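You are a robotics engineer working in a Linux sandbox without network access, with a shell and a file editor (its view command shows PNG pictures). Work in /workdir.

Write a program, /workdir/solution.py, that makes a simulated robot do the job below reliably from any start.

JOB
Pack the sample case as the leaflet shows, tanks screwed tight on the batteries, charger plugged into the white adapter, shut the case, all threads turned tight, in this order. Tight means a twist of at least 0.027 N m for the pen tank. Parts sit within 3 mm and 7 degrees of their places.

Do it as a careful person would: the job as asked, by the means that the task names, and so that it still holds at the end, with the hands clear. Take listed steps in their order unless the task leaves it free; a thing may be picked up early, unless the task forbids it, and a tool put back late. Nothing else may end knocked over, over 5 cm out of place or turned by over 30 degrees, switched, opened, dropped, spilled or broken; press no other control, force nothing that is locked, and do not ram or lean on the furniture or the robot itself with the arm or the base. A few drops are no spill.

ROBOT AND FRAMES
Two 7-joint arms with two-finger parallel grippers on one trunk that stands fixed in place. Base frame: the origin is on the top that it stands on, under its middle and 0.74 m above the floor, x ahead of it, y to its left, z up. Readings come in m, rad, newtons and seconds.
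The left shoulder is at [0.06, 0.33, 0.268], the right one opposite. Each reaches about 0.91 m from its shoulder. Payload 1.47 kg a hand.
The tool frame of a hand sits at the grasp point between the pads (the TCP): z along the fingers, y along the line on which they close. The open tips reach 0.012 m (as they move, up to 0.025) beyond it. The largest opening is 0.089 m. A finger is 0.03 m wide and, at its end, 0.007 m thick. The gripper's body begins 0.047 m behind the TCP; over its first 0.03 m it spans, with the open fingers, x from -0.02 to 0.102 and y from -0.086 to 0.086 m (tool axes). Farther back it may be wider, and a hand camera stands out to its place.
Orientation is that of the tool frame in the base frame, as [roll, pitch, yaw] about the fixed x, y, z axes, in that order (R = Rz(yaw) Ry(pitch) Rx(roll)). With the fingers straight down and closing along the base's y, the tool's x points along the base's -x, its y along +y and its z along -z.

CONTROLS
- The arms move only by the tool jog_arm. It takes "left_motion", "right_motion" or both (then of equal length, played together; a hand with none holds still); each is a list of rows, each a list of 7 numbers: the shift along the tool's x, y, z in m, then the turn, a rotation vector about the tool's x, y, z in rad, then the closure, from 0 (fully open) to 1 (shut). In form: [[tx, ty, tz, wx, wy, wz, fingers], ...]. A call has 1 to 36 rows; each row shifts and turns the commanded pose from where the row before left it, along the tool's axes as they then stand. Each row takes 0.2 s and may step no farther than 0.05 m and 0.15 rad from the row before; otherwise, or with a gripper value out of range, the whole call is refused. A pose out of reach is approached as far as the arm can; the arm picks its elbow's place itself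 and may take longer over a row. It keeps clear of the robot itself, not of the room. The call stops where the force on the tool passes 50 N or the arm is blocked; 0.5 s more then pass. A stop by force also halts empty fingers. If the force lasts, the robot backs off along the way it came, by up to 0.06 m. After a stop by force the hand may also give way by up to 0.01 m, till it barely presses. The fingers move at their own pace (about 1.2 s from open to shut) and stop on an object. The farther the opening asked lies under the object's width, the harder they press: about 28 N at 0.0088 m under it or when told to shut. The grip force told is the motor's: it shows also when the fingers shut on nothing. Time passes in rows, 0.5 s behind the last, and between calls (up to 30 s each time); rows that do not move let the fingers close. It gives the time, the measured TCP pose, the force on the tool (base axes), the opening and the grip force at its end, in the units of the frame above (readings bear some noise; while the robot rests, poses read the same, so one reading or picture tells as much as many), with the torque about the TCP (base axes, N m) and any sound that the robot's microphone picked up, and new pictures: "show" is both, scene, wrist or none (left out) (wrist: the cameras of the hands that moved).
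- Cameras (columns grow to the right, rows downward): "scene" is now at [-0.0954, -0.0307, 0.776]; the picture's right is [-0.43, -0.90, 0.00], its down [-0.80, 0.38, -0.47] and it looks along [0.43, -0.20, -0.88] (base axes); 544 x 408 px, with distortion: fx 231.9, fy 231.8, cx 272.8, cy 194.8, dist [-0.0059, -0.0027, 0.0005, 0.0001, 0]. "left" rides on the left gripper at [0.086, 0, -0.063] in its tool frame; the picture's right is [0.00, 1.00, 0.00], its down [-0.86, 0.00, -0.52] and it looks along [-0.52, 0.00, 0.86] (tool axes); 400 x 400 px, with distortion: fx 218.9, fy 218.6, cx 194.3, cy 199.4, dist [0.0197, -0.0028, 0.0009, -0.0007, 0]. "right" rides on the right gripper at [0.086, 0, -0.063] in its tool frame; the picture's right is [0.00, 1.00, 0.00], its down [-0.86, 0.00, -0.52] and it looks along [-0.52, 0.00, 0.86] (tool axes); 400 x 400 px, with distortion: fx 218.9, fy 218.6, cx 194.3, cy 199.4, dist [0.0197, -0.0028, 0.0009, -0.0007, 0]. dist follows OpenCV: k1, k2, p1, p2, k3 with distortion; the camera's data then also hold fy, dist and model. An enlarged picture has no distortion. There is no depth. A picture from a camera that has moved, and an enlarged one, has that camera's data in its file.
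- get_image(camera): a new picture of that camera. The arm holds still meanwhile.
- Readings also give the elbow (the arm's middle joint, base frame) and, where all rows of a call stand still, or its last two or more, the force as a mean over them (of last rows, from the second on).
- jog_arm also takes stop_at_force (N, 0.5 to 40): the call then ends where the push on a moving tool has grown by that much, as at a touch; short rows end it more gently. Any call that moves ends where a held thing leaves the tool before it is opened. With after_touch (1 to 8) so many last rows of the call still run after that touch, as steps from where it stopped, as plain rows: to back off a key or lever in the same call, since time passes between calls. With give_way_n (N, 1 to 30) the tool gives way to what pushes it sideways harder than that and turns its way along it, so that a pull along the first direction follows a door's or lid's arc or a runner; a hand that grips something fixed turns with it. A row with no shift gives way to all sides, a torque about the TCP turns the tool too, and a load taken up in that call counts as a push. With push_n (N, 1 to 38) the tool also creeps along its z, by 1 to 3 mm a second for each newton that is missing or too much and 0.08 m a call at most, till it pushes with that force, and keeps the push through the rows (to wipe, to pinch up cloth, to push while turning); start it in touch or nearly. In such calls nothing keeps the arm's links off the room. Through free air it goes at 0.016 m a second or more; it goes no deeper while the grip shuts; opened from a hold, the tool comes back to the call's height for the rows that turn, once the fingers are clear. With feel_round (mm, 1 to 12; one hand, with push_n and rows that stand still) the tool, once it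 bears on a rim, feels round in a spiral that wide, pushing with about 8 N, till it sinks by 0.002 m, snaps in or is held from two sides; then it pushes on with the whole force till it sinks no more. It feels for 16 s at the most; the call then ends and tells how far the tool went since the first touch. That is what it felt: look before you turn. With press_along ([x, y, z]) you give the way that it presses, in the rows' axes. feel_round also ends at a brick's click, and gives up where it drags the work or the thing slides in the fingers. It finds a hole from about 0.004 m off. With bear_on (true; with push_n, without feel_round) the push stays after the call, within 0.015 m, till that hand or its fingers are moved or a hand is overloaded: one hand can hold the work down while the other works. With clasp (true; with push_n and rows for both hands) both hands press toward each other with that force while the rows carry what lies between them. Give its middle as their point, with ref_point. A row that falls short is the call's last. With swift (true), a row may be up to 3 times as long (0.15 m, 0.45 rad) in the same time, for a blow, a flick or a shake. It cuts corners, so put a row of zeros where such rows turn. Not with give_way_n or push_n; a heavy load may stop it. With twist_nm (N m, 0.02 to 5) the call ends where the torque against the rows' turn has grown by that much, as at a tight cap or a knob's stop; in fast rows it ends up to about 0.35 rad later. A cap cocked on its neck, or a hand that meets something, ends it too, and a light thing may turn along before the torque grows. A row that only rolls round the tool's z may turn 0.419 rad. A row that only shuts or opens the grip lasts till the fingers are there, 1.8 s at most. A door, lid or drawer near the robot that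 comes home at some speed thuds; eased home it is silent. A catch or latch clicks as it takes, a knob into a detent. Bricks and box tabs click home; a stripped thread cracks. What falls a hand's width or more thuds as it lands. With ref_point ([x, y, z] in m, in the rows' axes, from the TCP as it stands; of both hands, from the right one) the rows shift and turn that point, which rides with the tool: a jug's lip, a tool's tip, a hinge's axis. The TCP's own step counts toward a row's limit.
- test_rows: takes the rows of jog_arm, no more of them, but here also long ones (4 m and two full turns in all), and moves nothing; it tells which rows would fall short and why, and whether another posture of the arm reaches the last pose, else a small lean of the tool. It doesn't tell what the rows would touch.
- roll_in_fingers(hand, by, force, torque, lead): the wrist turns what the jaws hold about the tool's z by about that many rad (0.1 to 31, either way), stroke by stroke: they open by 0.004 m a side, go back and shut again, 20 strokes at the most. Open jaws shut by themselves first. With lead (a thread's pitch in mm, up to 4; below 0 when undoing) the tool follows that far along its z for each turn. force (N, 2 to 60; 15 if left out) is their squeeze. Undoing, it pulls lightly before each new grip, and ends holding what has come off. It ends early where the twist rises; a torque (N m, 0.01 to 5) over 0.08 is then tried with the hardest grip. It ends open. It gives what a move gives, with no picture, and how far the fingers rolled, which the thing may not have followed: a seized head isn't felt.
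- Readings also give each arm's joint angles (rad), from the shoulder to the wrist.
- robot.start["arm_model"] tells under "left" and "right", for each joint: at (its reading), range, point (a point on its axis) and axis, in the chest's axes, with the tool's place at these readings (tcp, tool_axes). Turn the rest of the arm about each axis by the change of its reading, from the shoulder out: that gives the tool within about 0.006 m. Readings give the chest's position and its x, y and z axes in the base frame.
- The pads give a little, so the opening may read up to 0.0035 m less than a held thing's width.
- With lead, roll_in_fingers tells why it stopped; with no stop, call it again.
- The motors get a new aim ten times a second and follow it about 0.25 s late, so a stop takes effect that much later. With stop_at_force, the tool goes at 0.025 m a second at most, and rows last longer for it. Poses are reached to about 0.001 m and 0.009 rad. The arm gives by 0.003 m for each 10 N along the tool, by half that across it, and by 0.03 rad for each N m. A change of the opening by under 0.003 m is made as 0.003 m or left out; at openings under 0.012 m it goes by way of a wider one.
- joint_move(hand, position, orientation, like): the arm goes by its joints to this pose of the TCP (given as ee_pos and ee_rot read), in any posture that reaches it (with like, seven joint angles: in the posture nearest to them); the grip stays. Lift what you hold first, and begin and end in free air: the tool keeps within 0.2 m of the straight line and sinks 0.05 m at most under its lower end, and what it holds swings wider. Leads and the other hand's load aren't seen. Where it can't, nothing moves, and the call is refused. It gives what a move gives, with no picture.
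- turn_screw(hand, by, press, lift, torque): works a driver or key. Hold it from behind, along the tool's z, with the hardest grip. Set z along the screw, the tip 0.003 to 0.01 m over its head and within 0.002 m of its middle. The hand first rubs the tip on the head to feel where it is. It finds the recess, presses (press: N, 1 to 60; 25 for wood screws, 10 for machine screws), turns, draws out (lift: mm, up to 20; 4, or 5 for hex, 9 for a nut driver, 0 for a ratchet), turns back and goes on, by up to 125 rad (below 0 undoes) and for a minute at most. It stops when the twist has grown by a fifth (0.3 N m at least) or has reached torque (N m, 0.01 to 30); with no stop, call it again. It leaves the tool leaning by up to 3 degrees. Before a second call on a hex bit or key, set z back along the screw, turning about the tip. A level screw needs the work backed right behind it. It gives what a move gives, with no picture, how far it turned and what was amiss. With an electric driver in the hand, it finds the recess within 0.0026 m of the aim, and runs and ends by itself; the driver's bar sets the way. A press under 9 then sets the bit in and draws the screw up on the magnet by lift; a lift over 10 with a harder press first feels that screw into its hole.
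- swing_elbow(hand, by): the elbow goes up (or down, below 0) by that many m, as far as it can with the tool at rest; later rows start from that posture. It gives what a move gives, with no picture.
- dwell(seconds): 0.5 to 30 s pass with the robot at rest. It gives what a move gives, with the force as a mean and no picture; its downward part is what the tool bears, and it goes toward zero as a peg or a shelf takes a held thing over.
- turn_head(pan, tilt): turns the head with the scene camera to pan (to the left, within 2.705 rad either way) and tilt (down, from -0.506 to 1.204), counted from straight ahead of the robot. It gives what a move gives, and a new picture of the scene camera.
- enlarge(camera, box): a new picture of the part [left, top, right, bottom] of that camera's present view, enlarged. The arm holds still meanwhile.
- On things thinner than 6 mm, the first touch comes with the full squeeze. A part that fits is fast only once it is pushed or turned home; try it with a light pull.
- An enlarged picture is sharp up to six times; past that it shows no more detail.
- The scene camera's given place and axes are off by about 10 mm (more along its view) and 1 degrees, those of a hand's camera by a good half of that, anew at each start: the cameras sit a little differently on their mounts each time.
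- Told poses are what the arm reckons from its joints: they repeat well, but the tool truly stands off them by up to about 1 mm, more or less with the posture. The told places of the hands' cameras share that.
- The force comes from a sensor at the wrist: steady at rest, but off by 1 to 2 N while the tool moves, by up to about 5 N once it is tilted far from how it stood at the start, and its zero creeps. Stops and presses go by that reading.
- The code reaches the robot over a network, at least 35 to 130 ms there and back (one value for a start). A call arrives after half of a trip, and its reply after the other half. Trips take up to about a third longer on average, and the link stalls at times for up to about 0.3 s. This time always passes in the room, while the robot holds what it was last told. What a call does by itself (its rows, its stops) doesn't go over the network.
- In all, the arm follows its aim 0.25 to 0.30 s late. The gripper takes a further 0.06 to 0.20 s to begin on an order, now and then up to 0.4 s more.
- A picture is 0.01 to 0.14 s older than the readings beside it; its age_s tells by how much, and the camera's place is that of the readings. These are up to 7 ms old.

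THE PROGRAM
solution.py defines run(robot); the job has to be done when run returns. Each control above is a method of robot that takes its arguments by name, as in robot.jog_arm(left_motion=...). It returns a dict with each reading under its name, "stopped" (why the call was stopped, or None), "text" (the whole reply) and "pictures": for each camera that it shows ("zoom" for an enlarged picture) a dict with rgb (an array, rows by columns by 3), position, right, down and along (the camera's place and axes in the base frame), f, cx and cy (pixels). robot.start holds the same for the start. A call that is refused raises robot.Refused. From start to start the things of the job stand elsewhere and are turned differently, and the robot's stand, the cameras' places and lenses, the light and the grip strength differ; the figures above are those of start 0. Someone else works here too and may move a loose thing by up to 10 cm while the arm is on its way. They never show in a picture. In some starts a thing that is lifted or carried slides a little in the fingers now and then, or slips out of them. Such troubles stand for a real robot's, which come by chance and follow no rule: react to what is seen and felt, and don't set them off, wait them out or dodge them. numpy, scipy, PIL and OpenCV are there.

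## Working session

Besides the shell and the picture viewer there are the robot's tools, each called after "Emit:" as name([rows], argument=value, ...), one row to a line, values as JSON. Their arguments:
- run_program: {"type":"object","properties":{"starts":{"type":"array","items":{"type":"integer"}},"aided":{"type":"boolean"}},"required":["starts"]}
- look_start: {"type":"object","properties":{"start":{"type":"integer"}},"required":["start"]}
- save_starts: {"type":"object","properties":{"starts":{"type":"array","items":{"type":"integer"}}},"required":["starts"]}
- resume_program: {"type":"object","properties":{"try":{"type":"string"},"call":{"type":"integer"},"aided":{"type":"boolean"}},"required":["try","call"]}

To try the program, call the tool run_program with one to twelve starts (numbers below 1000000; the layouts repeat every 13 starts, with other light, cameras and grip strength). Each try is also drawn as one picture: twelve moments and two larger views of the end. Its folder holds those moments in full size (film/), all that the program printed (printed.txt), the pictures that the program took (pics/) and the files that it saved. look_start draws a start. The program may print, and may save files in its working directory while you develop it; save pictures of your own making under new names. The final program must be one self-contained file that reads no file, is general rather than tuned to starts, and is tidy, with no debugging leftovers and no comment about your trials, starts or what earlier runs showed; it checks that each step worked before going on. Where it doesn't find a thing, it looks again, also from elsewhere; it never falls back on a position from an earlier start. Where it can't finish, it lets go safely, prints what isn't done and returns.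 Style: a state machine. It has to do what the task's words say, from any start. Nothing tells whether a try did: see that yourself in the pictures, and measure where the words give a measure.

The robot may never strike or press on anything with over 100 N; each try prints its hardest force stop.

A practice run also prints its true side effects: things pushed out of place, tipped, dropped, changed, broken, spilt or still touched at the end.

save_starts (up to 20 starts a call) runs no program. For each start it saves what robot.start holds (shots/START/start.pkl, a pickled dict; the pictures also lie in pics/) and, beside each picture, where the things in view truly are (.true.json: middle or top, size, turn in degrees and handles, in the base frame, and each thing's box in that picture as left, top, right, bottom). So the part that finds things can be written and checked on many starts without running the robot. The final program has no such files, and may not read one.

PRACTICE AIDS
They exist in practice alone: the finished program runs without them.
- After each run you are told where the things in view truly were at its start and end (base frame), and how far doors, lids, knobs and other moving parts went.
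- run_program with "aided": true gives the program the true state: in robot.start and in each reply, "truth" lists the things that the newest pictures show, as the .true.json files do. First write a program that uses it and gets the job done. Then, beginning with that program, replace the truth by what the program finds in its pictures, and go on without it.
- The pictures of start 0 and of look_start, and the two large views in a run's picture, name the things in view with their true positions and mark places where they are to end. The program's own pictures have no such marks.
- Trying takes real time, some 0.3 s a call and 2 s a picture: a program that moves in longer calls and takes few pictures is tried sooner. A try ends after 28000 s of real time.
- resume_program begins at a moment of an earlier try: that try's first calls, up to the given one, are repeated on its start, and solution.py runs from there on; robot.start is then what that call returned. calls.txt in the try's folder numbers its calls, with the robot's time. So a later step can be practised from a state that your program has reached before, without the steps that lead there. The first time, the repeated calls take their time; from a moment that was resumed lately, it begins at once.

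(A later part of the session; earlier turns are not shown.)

```bash
cd /workdir && cat src/g_hand.py src/h_cell.py
```

```text
# ---------------------------------------------------------------- one hand

class Hand:
    """An arm with its gripper and camera.

    aim is the commanded pose, entry the pose in free air from which the present work began, part what the hand
    holds, and hold that part's pose in the tool frame. If the part is to be put down, set_down lists the poses that
    are preferred for that.
    """

    def __init__(self, cell, side):
        self.cell, self.side = cell, side
        self.arm = Arm(cell.readings, side)
        view = cell.readings["pictures"][side]
        self.mount = inv(self.tool) @ frame(view["position"], view["right"], view["along"])
        self.focal, self.centre, self.width = view["f"], np.array([view["cx"], view["cy"]]), len(view["rgb"])
        self.aim, self.closure, self.grey = self.tool, 0.0, None
        self.entry = self.part = self.hold = self.held_width = self.set_down = None

    def read(self, name):
        return np.array(self.cell.readings[f"{self.side}_{name}"], float)

    @property
    def tool(self):
        pose = shift(*self.read("ee_pos"))
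        pose[:3, :3] = Rotation.from_euler("xyz", self.read("ee_rot")).as_matrix()
        return pose

    @property
    def opening(self):
        return float(self.read("grip_width"))

    @property
    def held(self):
        return self.tool @ self.hold

    @property
    def other(self):
        return self.cell.hands["left" if self.side == "right" else "right"]

    @property
    def load(self):
        """Balls round the held part, in the tool frame."""
        return self.part.shape.balls(self.hold) if self.part else NO_LOAD

    def balls(self, joints):
        return np.c_[self.arm.balls(joints, np.vstack([BODY_BALLS * MM, finger_balls(self.opening), self.load]))]

    def planner(self, opening=None, load=None, other_parked=False, walls=None):
        cell, other = self.cell, self.other
        things = np.vstack([other.balls(other.parking if other_parked else other.read("joint angles")), cell.clutter()])
        return Planner(self.arm, self.read("joint angles"), opening or self.opening, self.load if load is None else load,
                       walls or ROOM + cell.lid_boxes(), cell.floors(), things)

    def act(self, control, **arguments):
        """A control that moves this arm; tells whether it ended at a touch or twist that it was told to stop at."""
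        reply = self.cell.call(control, **arguments)
        short = [text for name, text in reply.items() if "out of reach" in name]
        if reply["stopped"] or short or "push_n" in arguments or control == "roll_in_fingers":
            self.aim = self.tool
        if short:
            raise Trouble(f"the {self.side} hand is out of reach: {short[0]}")
        if self.part and (self.opening < 0.4 * self.held_width or "left the tool" in (reply["stopped"] or "")):
            part, pose, self.part = self.part, self.held, None
            part.pose, part.known = pose, False
            raise Trouble(f"the {part.name} slipped out of the {self.side} hand")
        if reply["stopped"] and "asked" not in reply["stopped"]:
            raise Trouble(f"the {self.side} hand was stopped: {reply['stopped']}")
        return bool(reply["stopped"])

    def jog(self, rows, **options):
        return self.act("jog_arm", **{f"{self.side}_motion": [[*map(float, row), self.closure] for row in rows]}, **options)

    def follow(self, poses, **options):
        """Move through poses that lie close together; tells whether a touch ended the move."""
        rows = [offset(np.eye(4), inv(before) @ after) for before, after in zip([self.aim] + poses, poses)]
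        self.aim = poses[-1]
        return any(self.jog(rows[first:first + 36], **options) for first in range(0, len(rows), 36))

    def move(self, goal, speed=0.1, **options):
        """A straight move; tells whether a touch ended it."""
        change = offset(self.aim, goal)
        count = int(max(np.linalg.norm(change[:3]) / (0.2 * speed), np.linalg.norm(change[3:]) / 0.12)) + 1
        return self.follow([nudge(self.aim, change * step / count) for step in range(1, count + 1)], **options)

    def creep(self, goal, what):
        """A slow straight move close by other things, on which nothing should be touched."""
        if self.move(goal, 0.025, stop_at_force=6):
            raise Trouble(f"the {self.side} hand met something on its way to {what}")

    def settle(self, goal, point, tolerance=0.3 * MM):
        """A short move, corrected until a point of the tool lies where it should."""
        self.move(goal, 0.03)
        for attempt in range(6):
            error = apply(goal, point) - apply(self.tool, point)
            if np.linalg.norm(error * (1, 1, 0.5)) < tolerance * (1 + 0.15 * attempt):
                break
            self.move(shift(*0.7 * error) @ self.aim)

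    def travel(self, goal, joints):
        """Go to a pose in a chosen posture, round everything that is in the way; tells whether there was a way."""
        shunned = []
        while len(shunned) < 4 and (path := self.planner().route(joints, shunned)):
            stops, self.entry = [self.read("joint angles")], None
            for end in path:
                length = np.abs((end - stops[-1]) * (1, 1, 1, 1, 1, 1, 0.5)).max()
                stops += list(np.linspace(stops[-1], end, int(length / 0.7) + 2)[1:])
            try:
                for stop in stops[1:]:
                    self.swing(goal if stop is stops[-1] else self.arm.tool(stop), stop)
            except Refusal:
                shunned.append((self.read("joint angles") + stop) / 2)
                continue
            self.entry = goal
            return True
        return False

    def swing(self, pose, joints):
        angles = Rotation.from_matrix(pose[:3, :3]).as_euler("xyz")
        self.act("joint_move", hand=self.side, position=pose[:3, 3].tolist(), orientation=angles.tolist(),
                 like=joints.tolist())
        self.aim = pose

    def reach(self, choices, margin=WORK_MARGIN, **setting):
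        """Go to the first pose of the first choice whose further poses can then be reached in straight moves."""
        for poses in choices:
            tried = []
            for _, joints in self.planner(**setting).postures(poses, margin):
                if len(tried) < 3 and all(np.abs(joints - earlier).max() > 0.25 for earlier in tried):
                    if self.travel(poses[0], joints):
                        return poses
                    tried.append(joints)
        raise NoWay(f"the {self.side} hand finds no free posture")

    def back_out(self):
        """Return to where the present work began. Turning back comes first, as that undoes a thread."""
        self.aim = self.tool
        if self.entry is not None and not close_by(self.aim, self.entry, 2 * MM, 2 * DEG):
            for goal in (shift(*(self.aim - self.entry)[:3, 3]) @ self.entry, self.entry):
                if self.move(goal, 0.025, stop_at_force=15):
                    raise Trouble(f"the {self.side} hand is caught")

    @property
    def parking(self):
        return np.array(OUT_OF_THE_WAY if self.side == "left" and self.part is None else PARKING[self.side])

    def park(self, joints=None):
        joints = self.parking if joints is None else np.array(joints)
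        if np.abs(joints - self.read("joint angles")).max() > 0.2 and not self.travel(self.arm.tool(joints), joints):
            raise NoWay(f"the {self.side} hand finds no way to its parking place")

    def open_to(self, opening):
        self.closure = float(np.clip(1 - opening / FULL_OPENING, 0, 1))
        self.jog([np.zeros(6)])

    def grasp(self, part, pose, width):
        """Shut the fingers on a part that lies at this pose. The pads centre it and turn it parallel to themselves."""
        before = self.opening
        self.open_to(0)
        if abs(self.opening + MM - width) > 3 * MM:
            self.open_to(before)
            raise Trouble(f"the {self.side} hand did not get hold of the {part.name}")
        hold = inv(self.tool) @ pose @ shift(*part.shape.middle)
        gripped_side = unit(hold[1, :3] * (0, 1, 1) if part.is_round else np.round(hold[1, :3]))
        hold = nudge(hold, np.r_[0, -hold[1, 3], 0, np.cross(hold[:3, :3] @ gripped_side, (0, 1, 0))])
        self.part, self.hold = part, hold @ shift(*-part.shape.middle)
        self.held_width, self.set_down = self.opening, None

    def release(self, gap):
        part, pose, self.part = self.part, self.held, None
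        self.open_to(self.opening + 2 * gap)
        part.pose, part.known = pose, True

    def viewing(self, point, distance, yaw, slant=0.0):
        """The pose from which the camera looks at a point, slanted from the vertical toward the heading yaw."""
        camera = shift(*point) @ turn(z=yaw) @ turn(y=slant) @ frame(distance * UP, (0, -1, 0), -UP)
        return camera @ inv(self.mount)

    def look(self, points=None, margin=0.0):
        """An enlarged picture of the points with a margin round them, or the whole view."""
        camera, low, size = self.tool @ self.mount, np.zeros(2), self.width
        if points is not None:
            local = apply(inv(camera), points)
            local[:, 2] = np.maximum(local[:, 2], 0.03)
            pixels = np.clip(self.centre + self.focal * local[:, :2] / local[:, 2:], 0, self.width)
            size = np.ptp(pixels, axis=0).max() + 2 * margin * self.focal / local[:, 2].mean()
            size = int(np.clip(size, self.width / 6 + 1, self.width))
            low = np.clip((pixels.min(0) + pixels.max(0) - size) / 2, 0, self.width - size)
        return self.develop(self.enlarge(*map(int, low), size))

    def overview(self):
        """Nearly the whole view, sharper than one picture shows it. The first one gives the camera's grey."""
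        size = int(0.44 * self.width)
        starts = self.width // 2 + 4 - size, self.width // 2 - 4
        shot = stitch([self.enlarge(left, top, size) for top in starts for left in starts])
        if self.grey is None:
            self.grey = self.develop(shot).grey()
        return self.develop(shot)

    def enlarge(self, left, top, size):
        return self.cell.call("enlarge", camera=self.side, box=[left, top, left + size, top + size])["pictures"]["zoom"]

    def develop(self, shot):
        return Picture(shot, self.tool @ self.mount, 0.0 if self.grey is None else self.grey)

    def calibrate(self):
        """Find how the camera really sits, from the edges of its own fingers, shut and open."""
        nominal, tool, views = self.mount, np.eye(4), []
        for opening, sides, margin in ((0.014, [(1, -1)], 0.02), (FULL_OPENING, [(1,), (-1,)], 0.008)):
            self.open_to(opening)
            for signs in sides:
                corners = [(x, sign * (self.opening / 2 + y), finger_tip(self.opening) - z)
                           for sign in signs for x in (-0.016, 0.016) for y in (0, 0.012) for z in (0, 0.025)]
                picture = self.look(apply(self.tool, corners), margin)
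                picture.pose, picture.eye = nominal, nominal[:3, 3]
                views.append((picture, finger_outline(self.opening)))
            if len(views) == 1:
                moves = np.eye(6)[:3] * 2 * MM
                score = contrast_score(picture, *views[0][1](picture, tool), 1.2 * MM)
                tool = search(score, lattice(tool, moves, (10, 10, 10)), moves)[0][0]
            tool, share = fit(views, tool, [10 * MM] * 3 + [0.008] * 3, 1.5 * MM, prior=np.eye(4))
            if share < 0.7:
                self.mount = nominal
                raise Trouble(f"the {self.side} camera does not make out its fingers")
            self.mount = inv(tool) @ nominal

    def hides(self, eye, points, margin=0.8 * MM):
        return hidden_by_fingers(self.tool, self.opening, eye, points, margin)


# ---------------------------------------------------------------- the work cell

LID_LENGTH, LID_THICKNESS = 0.178, 0.022
LID = Shape([("black", 0, ring(125, 11, 0), 178, ring(125, 11, 0))])
# Postures in which a hand waits low over the table, and one in which the empty left arm leaves the most room.
PARKING = {"left": (-0.29, -0.31, 0.53, 2.53, 0.2, 0.9, 0.09), "right": (-0.6, 0.25, -0.33, 1.95, 0.1, 0.96, -0.98)}
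OUT_OF_THE_WAY = (1.16, 0.1, -1.05, 1.45, 0.1, 1.6, 0.1)


class Cell:
    """The robot, its hands, and what is known of the case and the parts."""

    def __init__(self, robot):
        self.robot, self.readings, self.sounds = robot, dict(robot.start), []
        self.hands = {side: Hand(self, side) for side in ("left", "right")}
        self.items = make_parts()
        self.case, self.case_known, self.lid_angle, self.racks = None, False, None, {}

    def call(self, control, **arguments):
        try:
            reply = getattr(self.robot, control)(**arguments)
        except self.robot.Refused as refusal:
            raise Refusal(f"{control} was refused: {refusal}") from refusal
        self.readings.update(reply)
        self.sounds += [reply["heard"]] if "heard" in reply else []
        return reply

    @property
    def parts(self):
        """The items to pack, and the parts that are still to be joined to them."""
        return self.items + [item.mate for item in self.items if item.mate]

    def holder(self, part):
        return next((hand for hand in self.hands.values() if hand.part is part), None)

    def whereabouts(self):
        """The pose of each part whose place is known."""
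        return {part: self.holder(part).held if self.holder(part) else self.case @ part.seat if part.packed else part.pose
                for part in self.parts if part.known}

    def lid(self, angle):
        """The lid's frame: from the hinge, x along it and z out through its top."""
        return self.case @ shift(HINGE_X) @ turn(y=-angle)

    def lid_boxes(self):
        """Boxes round the lid, or round all places where it may stand."""
        if self.case is None:
            return [(shift(0.2, -0.24, 0.1), (0.1, 0.18, 0.112))]
        angles = np.array([80, 90, 100]) * DEG if self.lid_angle is None else [self.lid_angle]
        return [(self.lid(angle) @ shift(0.09, 0, 0.011), (0.093, 0.126, 0.014)) for angle in angles]

    def floors(self):
        return [TABLE] + ([] if self.case is None else [(self.case @ shift(z=-0.01), (0.09, 0.126, 0.01))])

    def clutter(self, but=None):
        """Balls round the racks and the parts that rest, but for one part and its rack."""
        resting = [(part, part.shape.balls(pose)) for part, pose in self.whereabouts().items() if not self.holder(part)]
        return np.vstack([NO_LOAD] + [balls for part, balls in [*self.racks.items(), *resting] if part is not but])

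    def screen(self, but=None, margin=0.8 * MM, depth=np.inf):
        """A function of an eye and points: which sight lines meet a finger, or a held or packed part.

        A part up to the given depth behind a point counts too, as it spoils the contrast there.
        """
        things = [(part.shape, inv(pose)) for part, pose in self.whereabouts().items()
                  if part is not but and (part.packed or self.holder(part))]
        fingers = [(hand.tool, hand.opening) for hand in self.hands.values()]

        def hidden(eye, points):
            reach = np.linalg.norm(points - eye, axis=1) + depth
            behind = [hidden_by_fingers(tool, opening, eye, points, margin) for tool, opening in fingers]
            behind += [shape.cast(apply(to_shape, eye), apply(to_shape, points), margin)[0] < reach
                       for shape, to_shape in things]
            return np.any(behind, 0)
        return hidden

    def measure_case(self, picture):
        outline = case_outline(self.screen(margin=2 * MM))
        level = shift(*self.case[:2, 3], FOAM_TOP) @ turn(z=heading(self.case[:3, 0]))
        moves, case, share = np.eye(6)[[0, 1, 5]] * [[2 * MM], [2 * MM], [DEG]], level, 0.0
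        if len(outline(picture, level)[0]) > 40:
            score = contrast_score(picture, *outline(picture, level), 1.5 * MM)
            start = search(score, lattice(level, moves, (5, 5, 3)), moves)[0][0]
            case, share = fit([(picture, outline)], start, [0.01, 0.01, 0.001, 0.003, 0.003, 0.1], 2 * MM)
        unmoved = self.case_known and np.abs(offset(level, case) / ([2.5 * MM] * 3 + [DEG] * 3)).max() < 1
        self.note("case", share, offset(level, case) * [1e3, 1e3, 1e3, 57, 57, 57])
        self.case_known = share > (0.55 if unmoved else 0.75)
        if not self.case_known:
            raise Trouble("the case is not where it was")
        self.case = case

    def check_case(self, hand):
        self.measure_case(hand.look(apply(self.case, FOAM_POINTS)))

    def measure_resting(self, part, views, freedom=ON_ITS_LEVEL):
        pose, score, share = locate(part.shape, part.pose, views, *freedom)
        self.note("resting", part.name, score, share, offset(part.pose @ shift(*part.shape.middle), part.alike(pose, part.pose) @ shift(*part.shape.middle)) * [1e3, 1e3, 1e3, 57, 57, 57])
        part.known = score > 0.3 and share > 0.5
        if not part.known:
            raise Trouble(f"the {part.name} is not where it was")
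        part.pose = part.alike(pose, part.pose)

    def view_of(self, hand, part, margin=0.018):
        """A close picture of a resting part, and what hides things in it."""
        return hand.look(part.shape.points(part.pose), margin), self.screen(part)

    def follow_slide(self, picture, holder, outline, axes, spread, counts):
        """The pose of a held part and the share of its outline found; it may have slid or turned by up to counts steps."""
        views, held = [(picture, outline)], holder.held
        pivot = apply(inv(holder.hold), (0, 0, finger_tip(holder.opening) - 0.008))
        pose, share = fit(views, held, spread, 1.5 * MM, axes, pivot=pivot)
        self.note("   still", share, offset(holder.hold @ shift(*pivot), inv(holder.tool) @ pose @ shift(*pivot)) * [1e3, 1e3, 1e3, 57, 57, 57])
        if share < 0.8 and len(outline(picture, held)[0]) >= 8:
            steps = np.array([1.2 * MM] * 3 + [3 * DEG] * 3)
            score = contrast_score(picture, *outline(picture, held), 0.7 * MM)
            for start in (held, *search_near(score, held, steps, counts, pivot, axes)[0][:2]):
                slid, slid_share = fit(views, start, np.maximum(spread, steps * counts / 4), 1.5 * MM, axes, held, pivot)
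                if slid_share > max(share + 0.12, 0.55):
                    pose, share = slid, slid_share
                    self.note("   slid", slid_share, offset(holder.hold @ shift(*pivot), inv(holder.tool) @ slid @ shift(*pivot)) * [1e3, 1e3, 1e3, 57, 57, 57])
        return pose, share

    def measure_held(self, hand, picture):
        """Find how a part lies in the camera's own hand, across the line of sight; edges from pad to pad show a slide."""
        shape, between_pads = hand.part.shape, hand.tool[:3, 1]
        outline = shape_outline(shape, self.screen(hand.part, depth=0), ("cream",))

        def crosswise(picture, pose):
            points, across, brighter = outline(picture, pose)
            keep = np.abs(across @ hand.hold[1, :3]) < 0.75
            return points[keep], across[keep], brighter[keep]

        middle = hand.held @ shift(*shape.middle)
        sight = unit(middle[:3, 3] - picture.eye)
        axes = frame((0, 0, 0), np.cross(between_pads, sight), sight)[:3, :3]
        pose, share = self.follow_slide(picture, hand, crosswise, axes, [MM, 0.1 * MM, MM, 0.001, 0.01, 0.001],
                                        (7, 0, 0, 0, 0, 0))
        pose, whole = fit([(picture, outline)], pose, [0.01 * MM, 0.3 * MM, 0.01 * MM, 0.005, 0.0002, 0.005], MM, axes,
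                          pivot=shape.middle)
        slide, swing = offset(middle, pose @ shift(*shape.middle)).reshape(2, 3)
        self.note("held", hand.part.name, share, whole, np.r_[slide @ axes / MM, swing @ axes / DEG])
        if max(share, whole) > 0.45:
            seen = np.r_[slide - (slide @ sight) * sight, (swing @ sight) * sight]
            hand.hold = inv(hand.tool) @ nudge(middle, seen) @ shift(*-shape.middle)

    def sight(self, picture, holder):
        """The pose of a part in the other hand, whose place the two arms do not reckon quite alike."""
        outline = shape_outline(holder.part.shape, self.screen(holder.part), ())
        pose, share = self.follow_slide(picture, holder, outline, holder.tool[:3, :3], [MM] * 3 + [0.01, 0.02, 0.01],
                                        (7, 0, 7, 0, 4, 0))
        self.note("sight", holder.part.name, share, offset(holder.held, pose) * [1e3, 1e3, 1e3, 57, 57, 57])
        if share < 0.45:
            raise Trouble(f"the {holder.part.name} is not made out from the other hand")
        return holder.part.alike(pose, holder.held)

    def check_hold(self, hand):
        self.measure_held(hand, hand.look(hand.part.shape.points(hand.held), 0.012))
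```

```bash
cd /workdir && cat src/h_finder.py src/i_handling.py
```

```text
# ---------------------------------------------------------------- finding things

# Where a camera looks (x, y), and toward which side it stands back from there (degrees). Four views cover the work.
VIEWS = [(0.29, -0.25, 0), (0.24, -0.55, 0), (0.26, 0.05, 0), (0.28, 0.2, -30),
         (0.28, -0.06, 35), (0.28, -0.42, -35), (0.28, -0.7, 30), (0.33, -0.1, -20)]
VIEW_MARGIN = 0.02
# Roughly the level on which a stray part rests: among the racks, and on the foam or in it.
STRAY_LEVEL, STRAY_LEVEL_IN_CASE = 0.008, 0.021


class Finder:
    """Searches pictures for the case, its lid, the parts and bare table."""

    def __init__(self, cell):
        self.cell, self.table = cell, work_grid(5 * MM, 0.0)
        self.bare = np.zeros(len(self.table), bool)

    def missing(self):
        return [part for part in self.cell.parts if not part.known]

    def look_at(self, point, distances, toward, slants, swings=(0, -20, 20)):
        """Bring a camera to look at a point; that of an empty hand rather than a full one, else that of the nearer."""
        nearer = "left" if point[1] > -0.08 else "right"
        for hand in sorted(self.cell.hands.values(), key=lambda hand: (hand.part is not None, hand.side != nearer)):
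            choices = [[hand.viewing(point, distance, toward + swing * DEG, slant * DEG)]
                       for distance in distances for slant in slants for swing in swings]
            planner = hand.planner(FULL_OPENING, other_parked=True)
            if any(planner.postures(poses, VIEW_MARGIN) for poses in choices):
                hand.other.park()
                if hand.part is None:
                    hand.open_to(FULL_OPENING)
                hand.reach(choices, VIEW_MARGIN)
                return hand
        raise Trouble("no camera gets to the place")

    def visit(self, x, y, toward):
        """An overview and what hides things in it. The case is sought in it at once if its place is not known."""
        picture = self.look_at((x, y, RACK_HEIGHT), (0.31, 0.35), toward * DEG, (30, 40)).overview()
        if not self.cell.case_known:
            self.find_case(picture)
        hidden = self.cell.screen(margin=2 * MM)
        self.note_bare(picture, hidden)
        return picture, hidden

    def find_case(self, picture):
        cell, before = self.cell, self.cell.case
        places = work_grid(5 * MM, FOAM_TOP)
        tones = picture.sample(picture.tones, picture.pixels(places)[None])[0]
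        greyish = (np.abs(np.diff(tones)).max(1) < 0.1) & (np.abs(tones.mean(1)) < 0.7)
        places = places[greyish & picture.shows(picture.pixels(places))]
        if not len(places):
            return
        score = contrast_score(picture, FOAM_POINTS[::7], FOAM_ACROSS[::7], FOAM_BRIGHTER[::7], 4 * MM)
        moves = np.eye(6)[[0, 1, 5]] * [[3 * MM], [3 * MM], [2 * DEG]]
        poses = spread_out(places, [turn(z=yaw * DEG) for yaw in range(-72, 73, 4)])
        cell.case = search(score, poses, moves, 20)[0][0]
        try:
            cell.measure_case(picture)
            if before is None:
                self.read_tags(picture)
        except Trouble:
            cell.case, cell.case_known = before, False

    def read_tags(self, picture):
        """Give each bottle and pen the pocket that bears its colour; the last of a kind gets the pocket that is left."""
        def agreement(colour, x, y):
            spots = apply(self.cell.case, np.array([(x + dx, y + dy, 0) for dx in (-2, 0, 2) for dy in (-1, 1)]) * MM)
            return picture.sample(picture.likeness(colour), picture.pixels(spots)[None]).mean()

        def agreements(rows):
            return sorted(agreement(colour, BOTTLE_TAG_X, y) for colour, y in zip(BOTTLE_COLOURS, rows))

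        bottle_rows = max(itertools.permutations(BOTTLE_ROWS), key=lambda rows: sum(agreements(rows)))
        pen_rows = sorted(PEN_ROWS, key=lambda x: agreement("purple", x, PEN_TAG_Y))
        self.cell.note("tags", np.array(agreements(bottle_rows)), np.array([agreement("purple", x, PEN_TAG_Y) for x in pen_rows]), bottle_rows, pen_rows)
        if agreements(bottle_rows)[1] < 0.1:
            raise Trouble("the tags cannot be read")
        seats = {f"{colour} bottle": placed_at(-8.5, y, -0.2, 180) for colour, y in zip(BOTTLE_COLOURS, bottle_rows)}
        seats |= {f"{colour} battery": placed_at(x, -31, -0.75, 90) for colour, x in zip(PEN_COLOURS, pen_rows)}
        for item in self.cell.items:
            item.seat = seats.get(item.name, item.seat)

    def find_lid(self):
        """Measure how far the lid stands open, from the outline of its free end."""
        cell, angles = self.cell, np.arange(-2, 112) * DEG

        def agreement(angle):
            pose = cell.lid(angle) @ shift(z=LID_THICKNESS / 2)
            points, across, colours = LID.outline(apply(inv(pose), picture.eye), 5 * MM)
            seen = (points[:, 0] > LID_LENGTH / 3) & ~picture.conceals(apply(pose, points), hidden)
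            brighter = np.where(colours[1] == "outside", 1, -1)
            score = contrast_score(picture, points[seen], across[seen], brighter[seen], 2 * MM)
            return score(pose[None])[0] if seen.sum() > 30 else 0.0

        for swing in (0, 25, -25):
            toward = heading(cell.case[:3, 0]) + swing * DEG
            hand = self.look_at(apply(cell.lid(75 * DEG), (0.12, 0, 0)), (0.28, 0.33), toward, (25, 35))
            picture, hidden = hand.look(), cell.screen(margin=2 * MM)
            scores = [agreement(angle) for angle in angles]
            cell.note("lid at", angles[np.argmax(scores)] / DEG, max(scores))
            if max(scores) > 0.35:
                cell.lid_angle = angles[np.argmax(scores)]
                return
        raise Trouble("the lid is not made out")

    def note_bare(self, picture, hidden):
        """The table is bare where a picture shows it smooth and in its usual tint, which is yellower than the boards."""
        sharp, soft = (picture.sample(cv2.GaussianBlur(picture.tones, (0, 0), blur), picture.pixels(self.table)[None])[0]
                       for blur in (2, 5))
        likely = (np.abs(sharp - soft).max(1) < 0.035) & (sharp[:, 0] - sharp[:, 2] > 0.15)
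        likely &= ~picture.conceals(self.table, hidden) & (self.table[:, 0] < WORK_AREA[1, 0] + 0.03)
        if likely.any():
            tints = np.diff(sharp)
            self.bare |= likely & (np.abs(tints - np.median(tints[likely], 0)).max(1) < 0.08)

    def resting_places(self, part, stance, near, yaws=range(0, 360, 45), count=5):
        """Poses in a stance on bare table, at a few spots well apart, the nearest first."""
        borders, clutter = cKDTree(self.table[~self.bare, :2]), self.cell.clutter(part)

        def roomy(points):
            return np.minimum(borders.query(points[:, :2])[0], ball_distance(clutter, points)) > 0.032

        inside = ((self.table[:, :2] > WORK_AREA[0]) & (self.table[:, :2] < WORK_AREA[1])).all(1)
        spots = self.table[inside & roomy(self.table)]
        spots = spots[np.argsort(np.linalg.norm(spots[:, :2] - near[:2], axis=1))]
        while len(spots) and count:
            poses = [shift(*spots[0]) @ turn(z=yaw * DEG) @ part.shape.resting(stance) for yaw in yaws]
            poses = [pose for pose in poses if roomy(part.shape.balls(pose)[:, :3]).all()]
            yield from poses
            spots = spots[np.linalg.norm(spots - spots[0], axis=1) > (0.06 if poses else 0.01)]
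            count -= bool(poses)

    def find_parts(self, views, on_racks):
        """Look for all that is missing; the parts with strong colours first, as they rule places out for the others."""
        for part in sorted(self.missing(), key=lambda part: (part.colour in SHADES, -part.shape.size[0])):
            stances = [raised(part.shape.resting(stance), STRAY_LEVEL) for stance in part.stances()]
            if on_racks:
                stances = [raised(part.stances()[0], part.height) @ shift(*-part.shape.middle)]
            found = [candidate for view in views for stance in stances
                     for hunch in self.hunches(*view, part, stance, on_racks) for candidate in self.examine(*view, part, hunch)]
            self.cell.note("find", part.name, np.array(sorted([f[1] for f in found])[::-1][:5]))
            _, merit, pose = max(found, key=lambda candidate: candidate[0], default=(0, 0, None))
            if merit > (0.55 if on_racks else 0.45):
                part.pose, part.known, part.level_known = pose, True, on_racks
                if on_racks:
                    self.cell.racks[part] = part.shape.balls(raised(pose, -0.01))

    def vacant(self, places):
        """Which places are not taken up by a part that is known."""
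        return np.all([np.ones(len(places), bool)] + [part.shape.distance(pose, places) > 4 * MM
                                                      for part, pose in self.cell.whereabouts().items()], 0)

    def open_places(self, picture, hidden, height, on_racks):
        """Vacant points of a level that the picture shows, and not behind the lid. In the case the level is higher."""
        cell, places = self.cell, work_grid(3 * MM, height)
        places = places[picture.shows(picture.pixels(places), 8)]
        free = ~hidden(picture.eye, places)
        if cell.case_known:
            in_case = box_distance(cell.case, (0.09, 0.126, 0.05), places) < 0
            places[in_case, 2] += STRAY_LEVEL_IN_CASE - STRAY_LEVEL
            free &= ~(in_case & on_racks)
            for share in np.linspace(0, 0.8, 20):
                free &= box_distance(*cell.lid_boxes()[-1], places + share * (picture.eye - places)) > 0
        return places[free & self.vacant(places)]

    def hunches(self, picture, hidden, part, stance, on_racks, count=4):
        """The poses, well apart, at which the colours of a part in this stance roughly agree with the picture."""
        middle = apply(stance, part.shape.middle)
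        places = self.open_places(picture, hidden, middle[2], on_racks)
        if not len(places):
            return
        likeness = picture.likeness(part.colour).astype(np.float32)
        blobs = cv2.GaussianBlur(likeness, (0, 0), 4) - cv2.GaussianBlur(likeness, (0, 0), 25)
        pixels = picture.pixels(places + 0.007 * UP).astype(int).clip(0, picture.size - 1)
        places = places[np.argsort(-blobs[pixels[:, 1], pixels[:, 0]])[:1500]]
        yaws = [0] if part.is_round and on_end(stance) else range(0, 360, 12)
        poses = spread_out(places - middle, [turn(z=yaw * DEG) @ stance for yaw in yaws])
        score = colour_score(picture, part.shape, apply(inv(stance), 0.3 * UP), 2.5 * MM)
        values, middles = in_batches(score, poses), apply(poses, part.shape.middle)
        for _ in range(count):
            best = values.argmax()
            if values[best] < 0.25:
                return
            yield poses[best]
            values[np.linalg.norm(middles - middles[best], axis=1) < 0.02] = 0

    def examine(self, picture, hidden, part, hunch):
        """A hunch made exact, with either end ahead: how it ranks, its merit and its pose."""
        to_middle = shift(*part.shape.middle)
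        for swing in (0,) if on_end(hunch) else (0, np.pi):
            start = nudge(hunch @ to_middle, np.r_[0, 0, 0, 0, 0, swing]) @ inv(to_middle)
            pose, score, share = locate(part.shape, start, [(picture, hidden)], *ON_ITS_LEVEL)
            middle = apply(pose, part.shape.middle)
            doubts = sum(np.linalg.norm(failure[:3, 3] - middle) < 0.035 for failure in part.failures)
            concealed = picture.conceals(part.shape.points(pose), hidden).mean()
            merit = score * np.sqrt(share) * min(1.2 - concealed, 1) - 0.05 * doubts
            if self.vacant(middle[None])[0]:
                yield merit + 0.3 * mark_contrast(picture, part, pose), merit, part.alike(pose, start)

    def pinpoint(self, part):
        """Two close views, one slanting and one steep, tell how high a stray part lies and how it is tilted."""
        swings, views = (0, -45, 45, -90, 90, -135, 135), []
        for slants in ((40, 32), (3, 10)):
            hand = self.look_at(part.centre, (0.18, 0.24, 0.3), 0.0, slants, swings)
            views.append(self.cell.view_of(hand, part, 0.03))
        part.failures += [shift(*part.centre)] * 2
        self.cell.measure_resting(part, views, ANYHOW)
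        del part.failures[-2:]
        part.level_known = True


def mark_contrast(picture, part, pose):
    """How plainly a part's mark shows, from 0 to 1; where it faces away, nothing speaks for it or against it."""
    if part.mark is None:
        return 0.0
    spot, facing, step = map(np.array, part.mark)
    if angle_between(facing, apply(inv(pose), picture.eye) - spot) > 78 * DEG:
        return 0.25
    pixels = picture.pixels(apply(pose, [spot, spot - step, spot + step]))
    mark, *sides = picture.sample(picture.likeness(part.colour), pixels[None])[0]
    return np.clip(np.mean(sides) - mark, 0, 1)


# ---------------------------------------------------------------- picking and placing

LIFT = 0.05
PLAY = 0.004
LEAST_EFFORT, GOOD_COST, FAIR_COST = 0.3, 4.0, 8.0


def effort(hand, grip, pose, load=NO_LOAD):
    """How awkward it is for a hand to come down with a grip on a part at this pose; infinite where it cannot."""
    tool, planner = pose @ grip.pose, hand.planner(grip.width + 2 * PLAY, load, other_parked=True)
    found = planner.postures([raised(tool, LIFT), tool], CHOICE_MARGIN)
    return found[0][0] if found else np.inf


def from_above(tool):
    return tool[2, 2] < -np.cos(66 * DEG)


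def taking_effort(hand, part, grip, pose):
    """The effort to take a part; it is greater where the fingers find little room or have failed before."""
    tool, fingers, cell = pose @ grip.pose, finger_balls(grip.width + 2 * PLAY), hand.cell
    if not from_above(tool):
        return np.inf
    centres = apply(tool, fingers[:, :3])
    distances = [ball_distance(cell.clutter(part), centres)] + [box_distance(*box, centres) for box in cell.floors()]
    squeeze = max(np.max(fingers[:, 3] - distances), 0)
    failures = sum(close_by(tool, failure, 0.012, 15 * DEG) for failure in part.failures)
    return effort(hand, grip, pose) + (squeeze / (4 * MM)) ** 2 + 4 * failures


def bringing_effort(hand, part, grip, goals):
    load = part.shape.balls(inv(grip.pose))
    return sum(effort(hand, grip, goal, load) for goal in goals)


def choose_grip(hands, part, pose, goals):
    """The cost, hand, grip and pose of the best way to take a part and bring it to each of the goals.

    A part that looks the same when it is rolled may be taken as if it were.
    """
    best = np.inf, None, None, None
    rolls = (0, 45, -45, 90, -90, 135, -135, 180) if part.stands else (0,) if part.is_round else (0, 180)
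    for grip, hand in itertools.product(part.grips, hands):
        cost = grip.drawback + 0.5 * hands.index(hand)
        if cost + LEAST_EFFORT < best[0]:
            cost += bringing_effort(hand, part, grip, goals)
        for roll in rolls:
            rolled, total = pose @ turn(x=roll * DEG), cost + 1.5 * abs(roll) * DEG * part.stands
            if total + LEAST_EFFORT < best[0]:
                total += taking_effort(hand, part, grip, rolled)
                best = min(best, (total, hand, grip, rolled), key=lambda option: option[0])
    return best


def choose_detour(finder, hands, part, takers, goals):
    """The hand, grip and resting place by which a part gets nearer to where one of the takers has a fitting grip on it."""
    def next_cost(rest):
        if part.uprightness(rest) == 1:
            return choose_grip(takers, part, rest, goals)[0]
        return min((2 * taking_effort(hand, part, grip, rest) for grip, stance in part.spare_grips(rest) for hand in hands
                    if part.uprightness(stance) > part.uprightness(rest)), default=np.inf)

    options = [(grip.drawback + taking_effort(hand, part, grip, part.pose) - 3 * part.uprightness(stance), hand, grip, stance)
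               for grip, stance in part.spare_grips(part.pose) for hand in hands]
    options = sorted((option for option in options if np.isfinite(option[0])), key=lambda option: option[0])
    for (_, hand, grip, stance), limit in itertools.product(options[:8], (GOOD_COST, FAIR_COST)):
        for rest in finder.resting_places(part, stance, part.centre):
            if bringing_effort(hand, part, grip, [rest]) < limit / 2 and next_cost(rest) < limit:
                return hand, grip, rest
    return None


def pick(cell, hand, part, grip, set_down=None):
    hand.other.park()
    hand.open_to(grip.width + 2 * PLAY)
    part.failures.append(part.pose @ grip.pose)
    hand.reach([[raised(part.pose @ grip.pose, LIFT), part.pose @ grip.pose]], load=NO_LOAD)
    cell.measure_resting(part, [cell.view_of(hand, part)])
    tool = part.pose @ grip.pose
    hand.move(raised(tool, 0.025))
    hand.settle(raised(tool, 0.02), (0, 0, 0.02), 0.6 * MM)
    part.known = False
    if hand.move(raised(hand.aim, -0.02), 0.025, stop_at_force=6):
        if hand.tool[2, 3] - tool[2, 3] > 3 * MM:
            raise Trouble(f"the {hand.side} hand met something on its way to the {part.name}")
        hand.move(raised(hand.aim, MM))
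    hand.grasp(part, part.pose, grip.width)
    part.known, hand.set_down = True, set_down
    part.failures.pop()
    lift(hand)


def lift(hand):
    hand.move(raised(hand.aim, LIFT), 0.05)
    hand.entry = hand.aim


def put_down(cell, hand, goals):
    """Lower the held part at the first of the poses that can be reached, until it rests there."""
    part, tools = hand.part, (goal @ inv(hand.hold) for goal in goals)
    hand.other.park()
    goal = hand.reach([raised(tool, LIFT), tool] for tool in tools if from_above(tool))[1] @ hand.hold
    cell.check_hold(hand)
    tool = goal @ inv(hand.hold)
    hand.creep(raised(tool, 0.012), "the table")
    if not hand.move(raised(tool, -0.008), 0.006, stop_at_force=3):
        raise Trouble(f"the {part.name} found no rest")
    hand.release(PLAY)
    part.pose, part.level_known = goal, True
    part.known = part.shape.size[0] < 0.05 or not on_end(goal)
    lift(hand)


def place(cell, hand):
    """Lower the held part into its pocket; where it bears on the rim, try a little to the sides."""
    part = hand.part
    hand.other.park()
    tool = cell.case @ part.seat @ inv(hand.hold)
    hand.reach([[raised(tool, LIFT), tool]])
    depth = FOAM_TOP - part.shape.points(cell.case @ part.seat)[:, 2].min()
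    cell.check_case(hand)
    seat = cell.case @ part.seat
    for height in (depth + 0.012, depth + 0.003):
        cell.check_hold(hand)
        hand.creep(raised(seat @ inv(hand.hold), height), "the case")
    tool, middle = seat @ inv(hand.hold), apply(hand.hold, part.shape.middle)
    ahead = unit(seat[:3, 2 if part.stands else 0] * (1, 1, 0))
    for forth, aside in ((0, 0), (1, 0), (-1, 0), (0, 1), (0, -1), (2, 0), (-2, 0)):
        hand.settle(shift(*0.8 * MM * (forth * ahead + aside * np.cross(UP, ahead))) @ raised(tool, height), middle)
        hand.move(raised(hand.aim, -height - MM), 0.008, stop_at_force=4)
        short = (apply(hand.tool, middle) - apply(tool, middle))[2]
        cell.note("seat", part.name, (apply(hand.tool, middle) - apply(tool, middle)) @ cell.case[:3, :3] / MM, hand.read("wrist_force"))
        if short < 0.55 * depth:
            hand.release(2.5 * MM)
            part.packed = True
            lift(hand)
            hand.open_to(hand.opening + 0.035)
            return check_seat(cell, hand.look(part.shape.points(seat), 0.012), part)
    raise Trouble(f"the {part.name} does not go into its pocket")


def check_seat(cell, picture, part):
    """Make sure that a part lies in its pocket; if it does not, it counts as still to be found and packed."""
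    seat, screen = cell.case @ part.seat, cell.screen(part)

    def hidden(eye, points):
        return screen(eye, points) | (points[:, 2] < seat[2, 3] - part.seat[2, 3] - 1.5 * MM)

    pose, share = fit([(picture, shape_outline(part.shape, hidden))], seat, [2 * MM, 2 * MM, 0.05 * MM, 0.002, 0.002, 0.04], 2 * MM,
                      pivot=part.shape.middle)
    error = offset(seat @ shift(*part.shape.middle), pose @ shift(*part.shape.middle))
    score = colour_score(picture, part.shape, apply(inv(pose), picture.eye), MM,
                         lambda points: picture.conceals(apply(pose, points), hidden))(pose[None])[0]
    cell.note("seated", part.name, score, share, error[:3] @ cell.case[:3, :3] / MM, error[3:] @ cell.case[:3, :3] / DEG)
    if share < 0.3 or np.linalg.norm(error[:3]) > 4 * MM or angle_between(pose[:3, 0], seat[:3, 0]) > 7 * DEG:
        part.packed = part.known = False
        raise Trouble(f"the {part.name} does not lie in its pocket")
```

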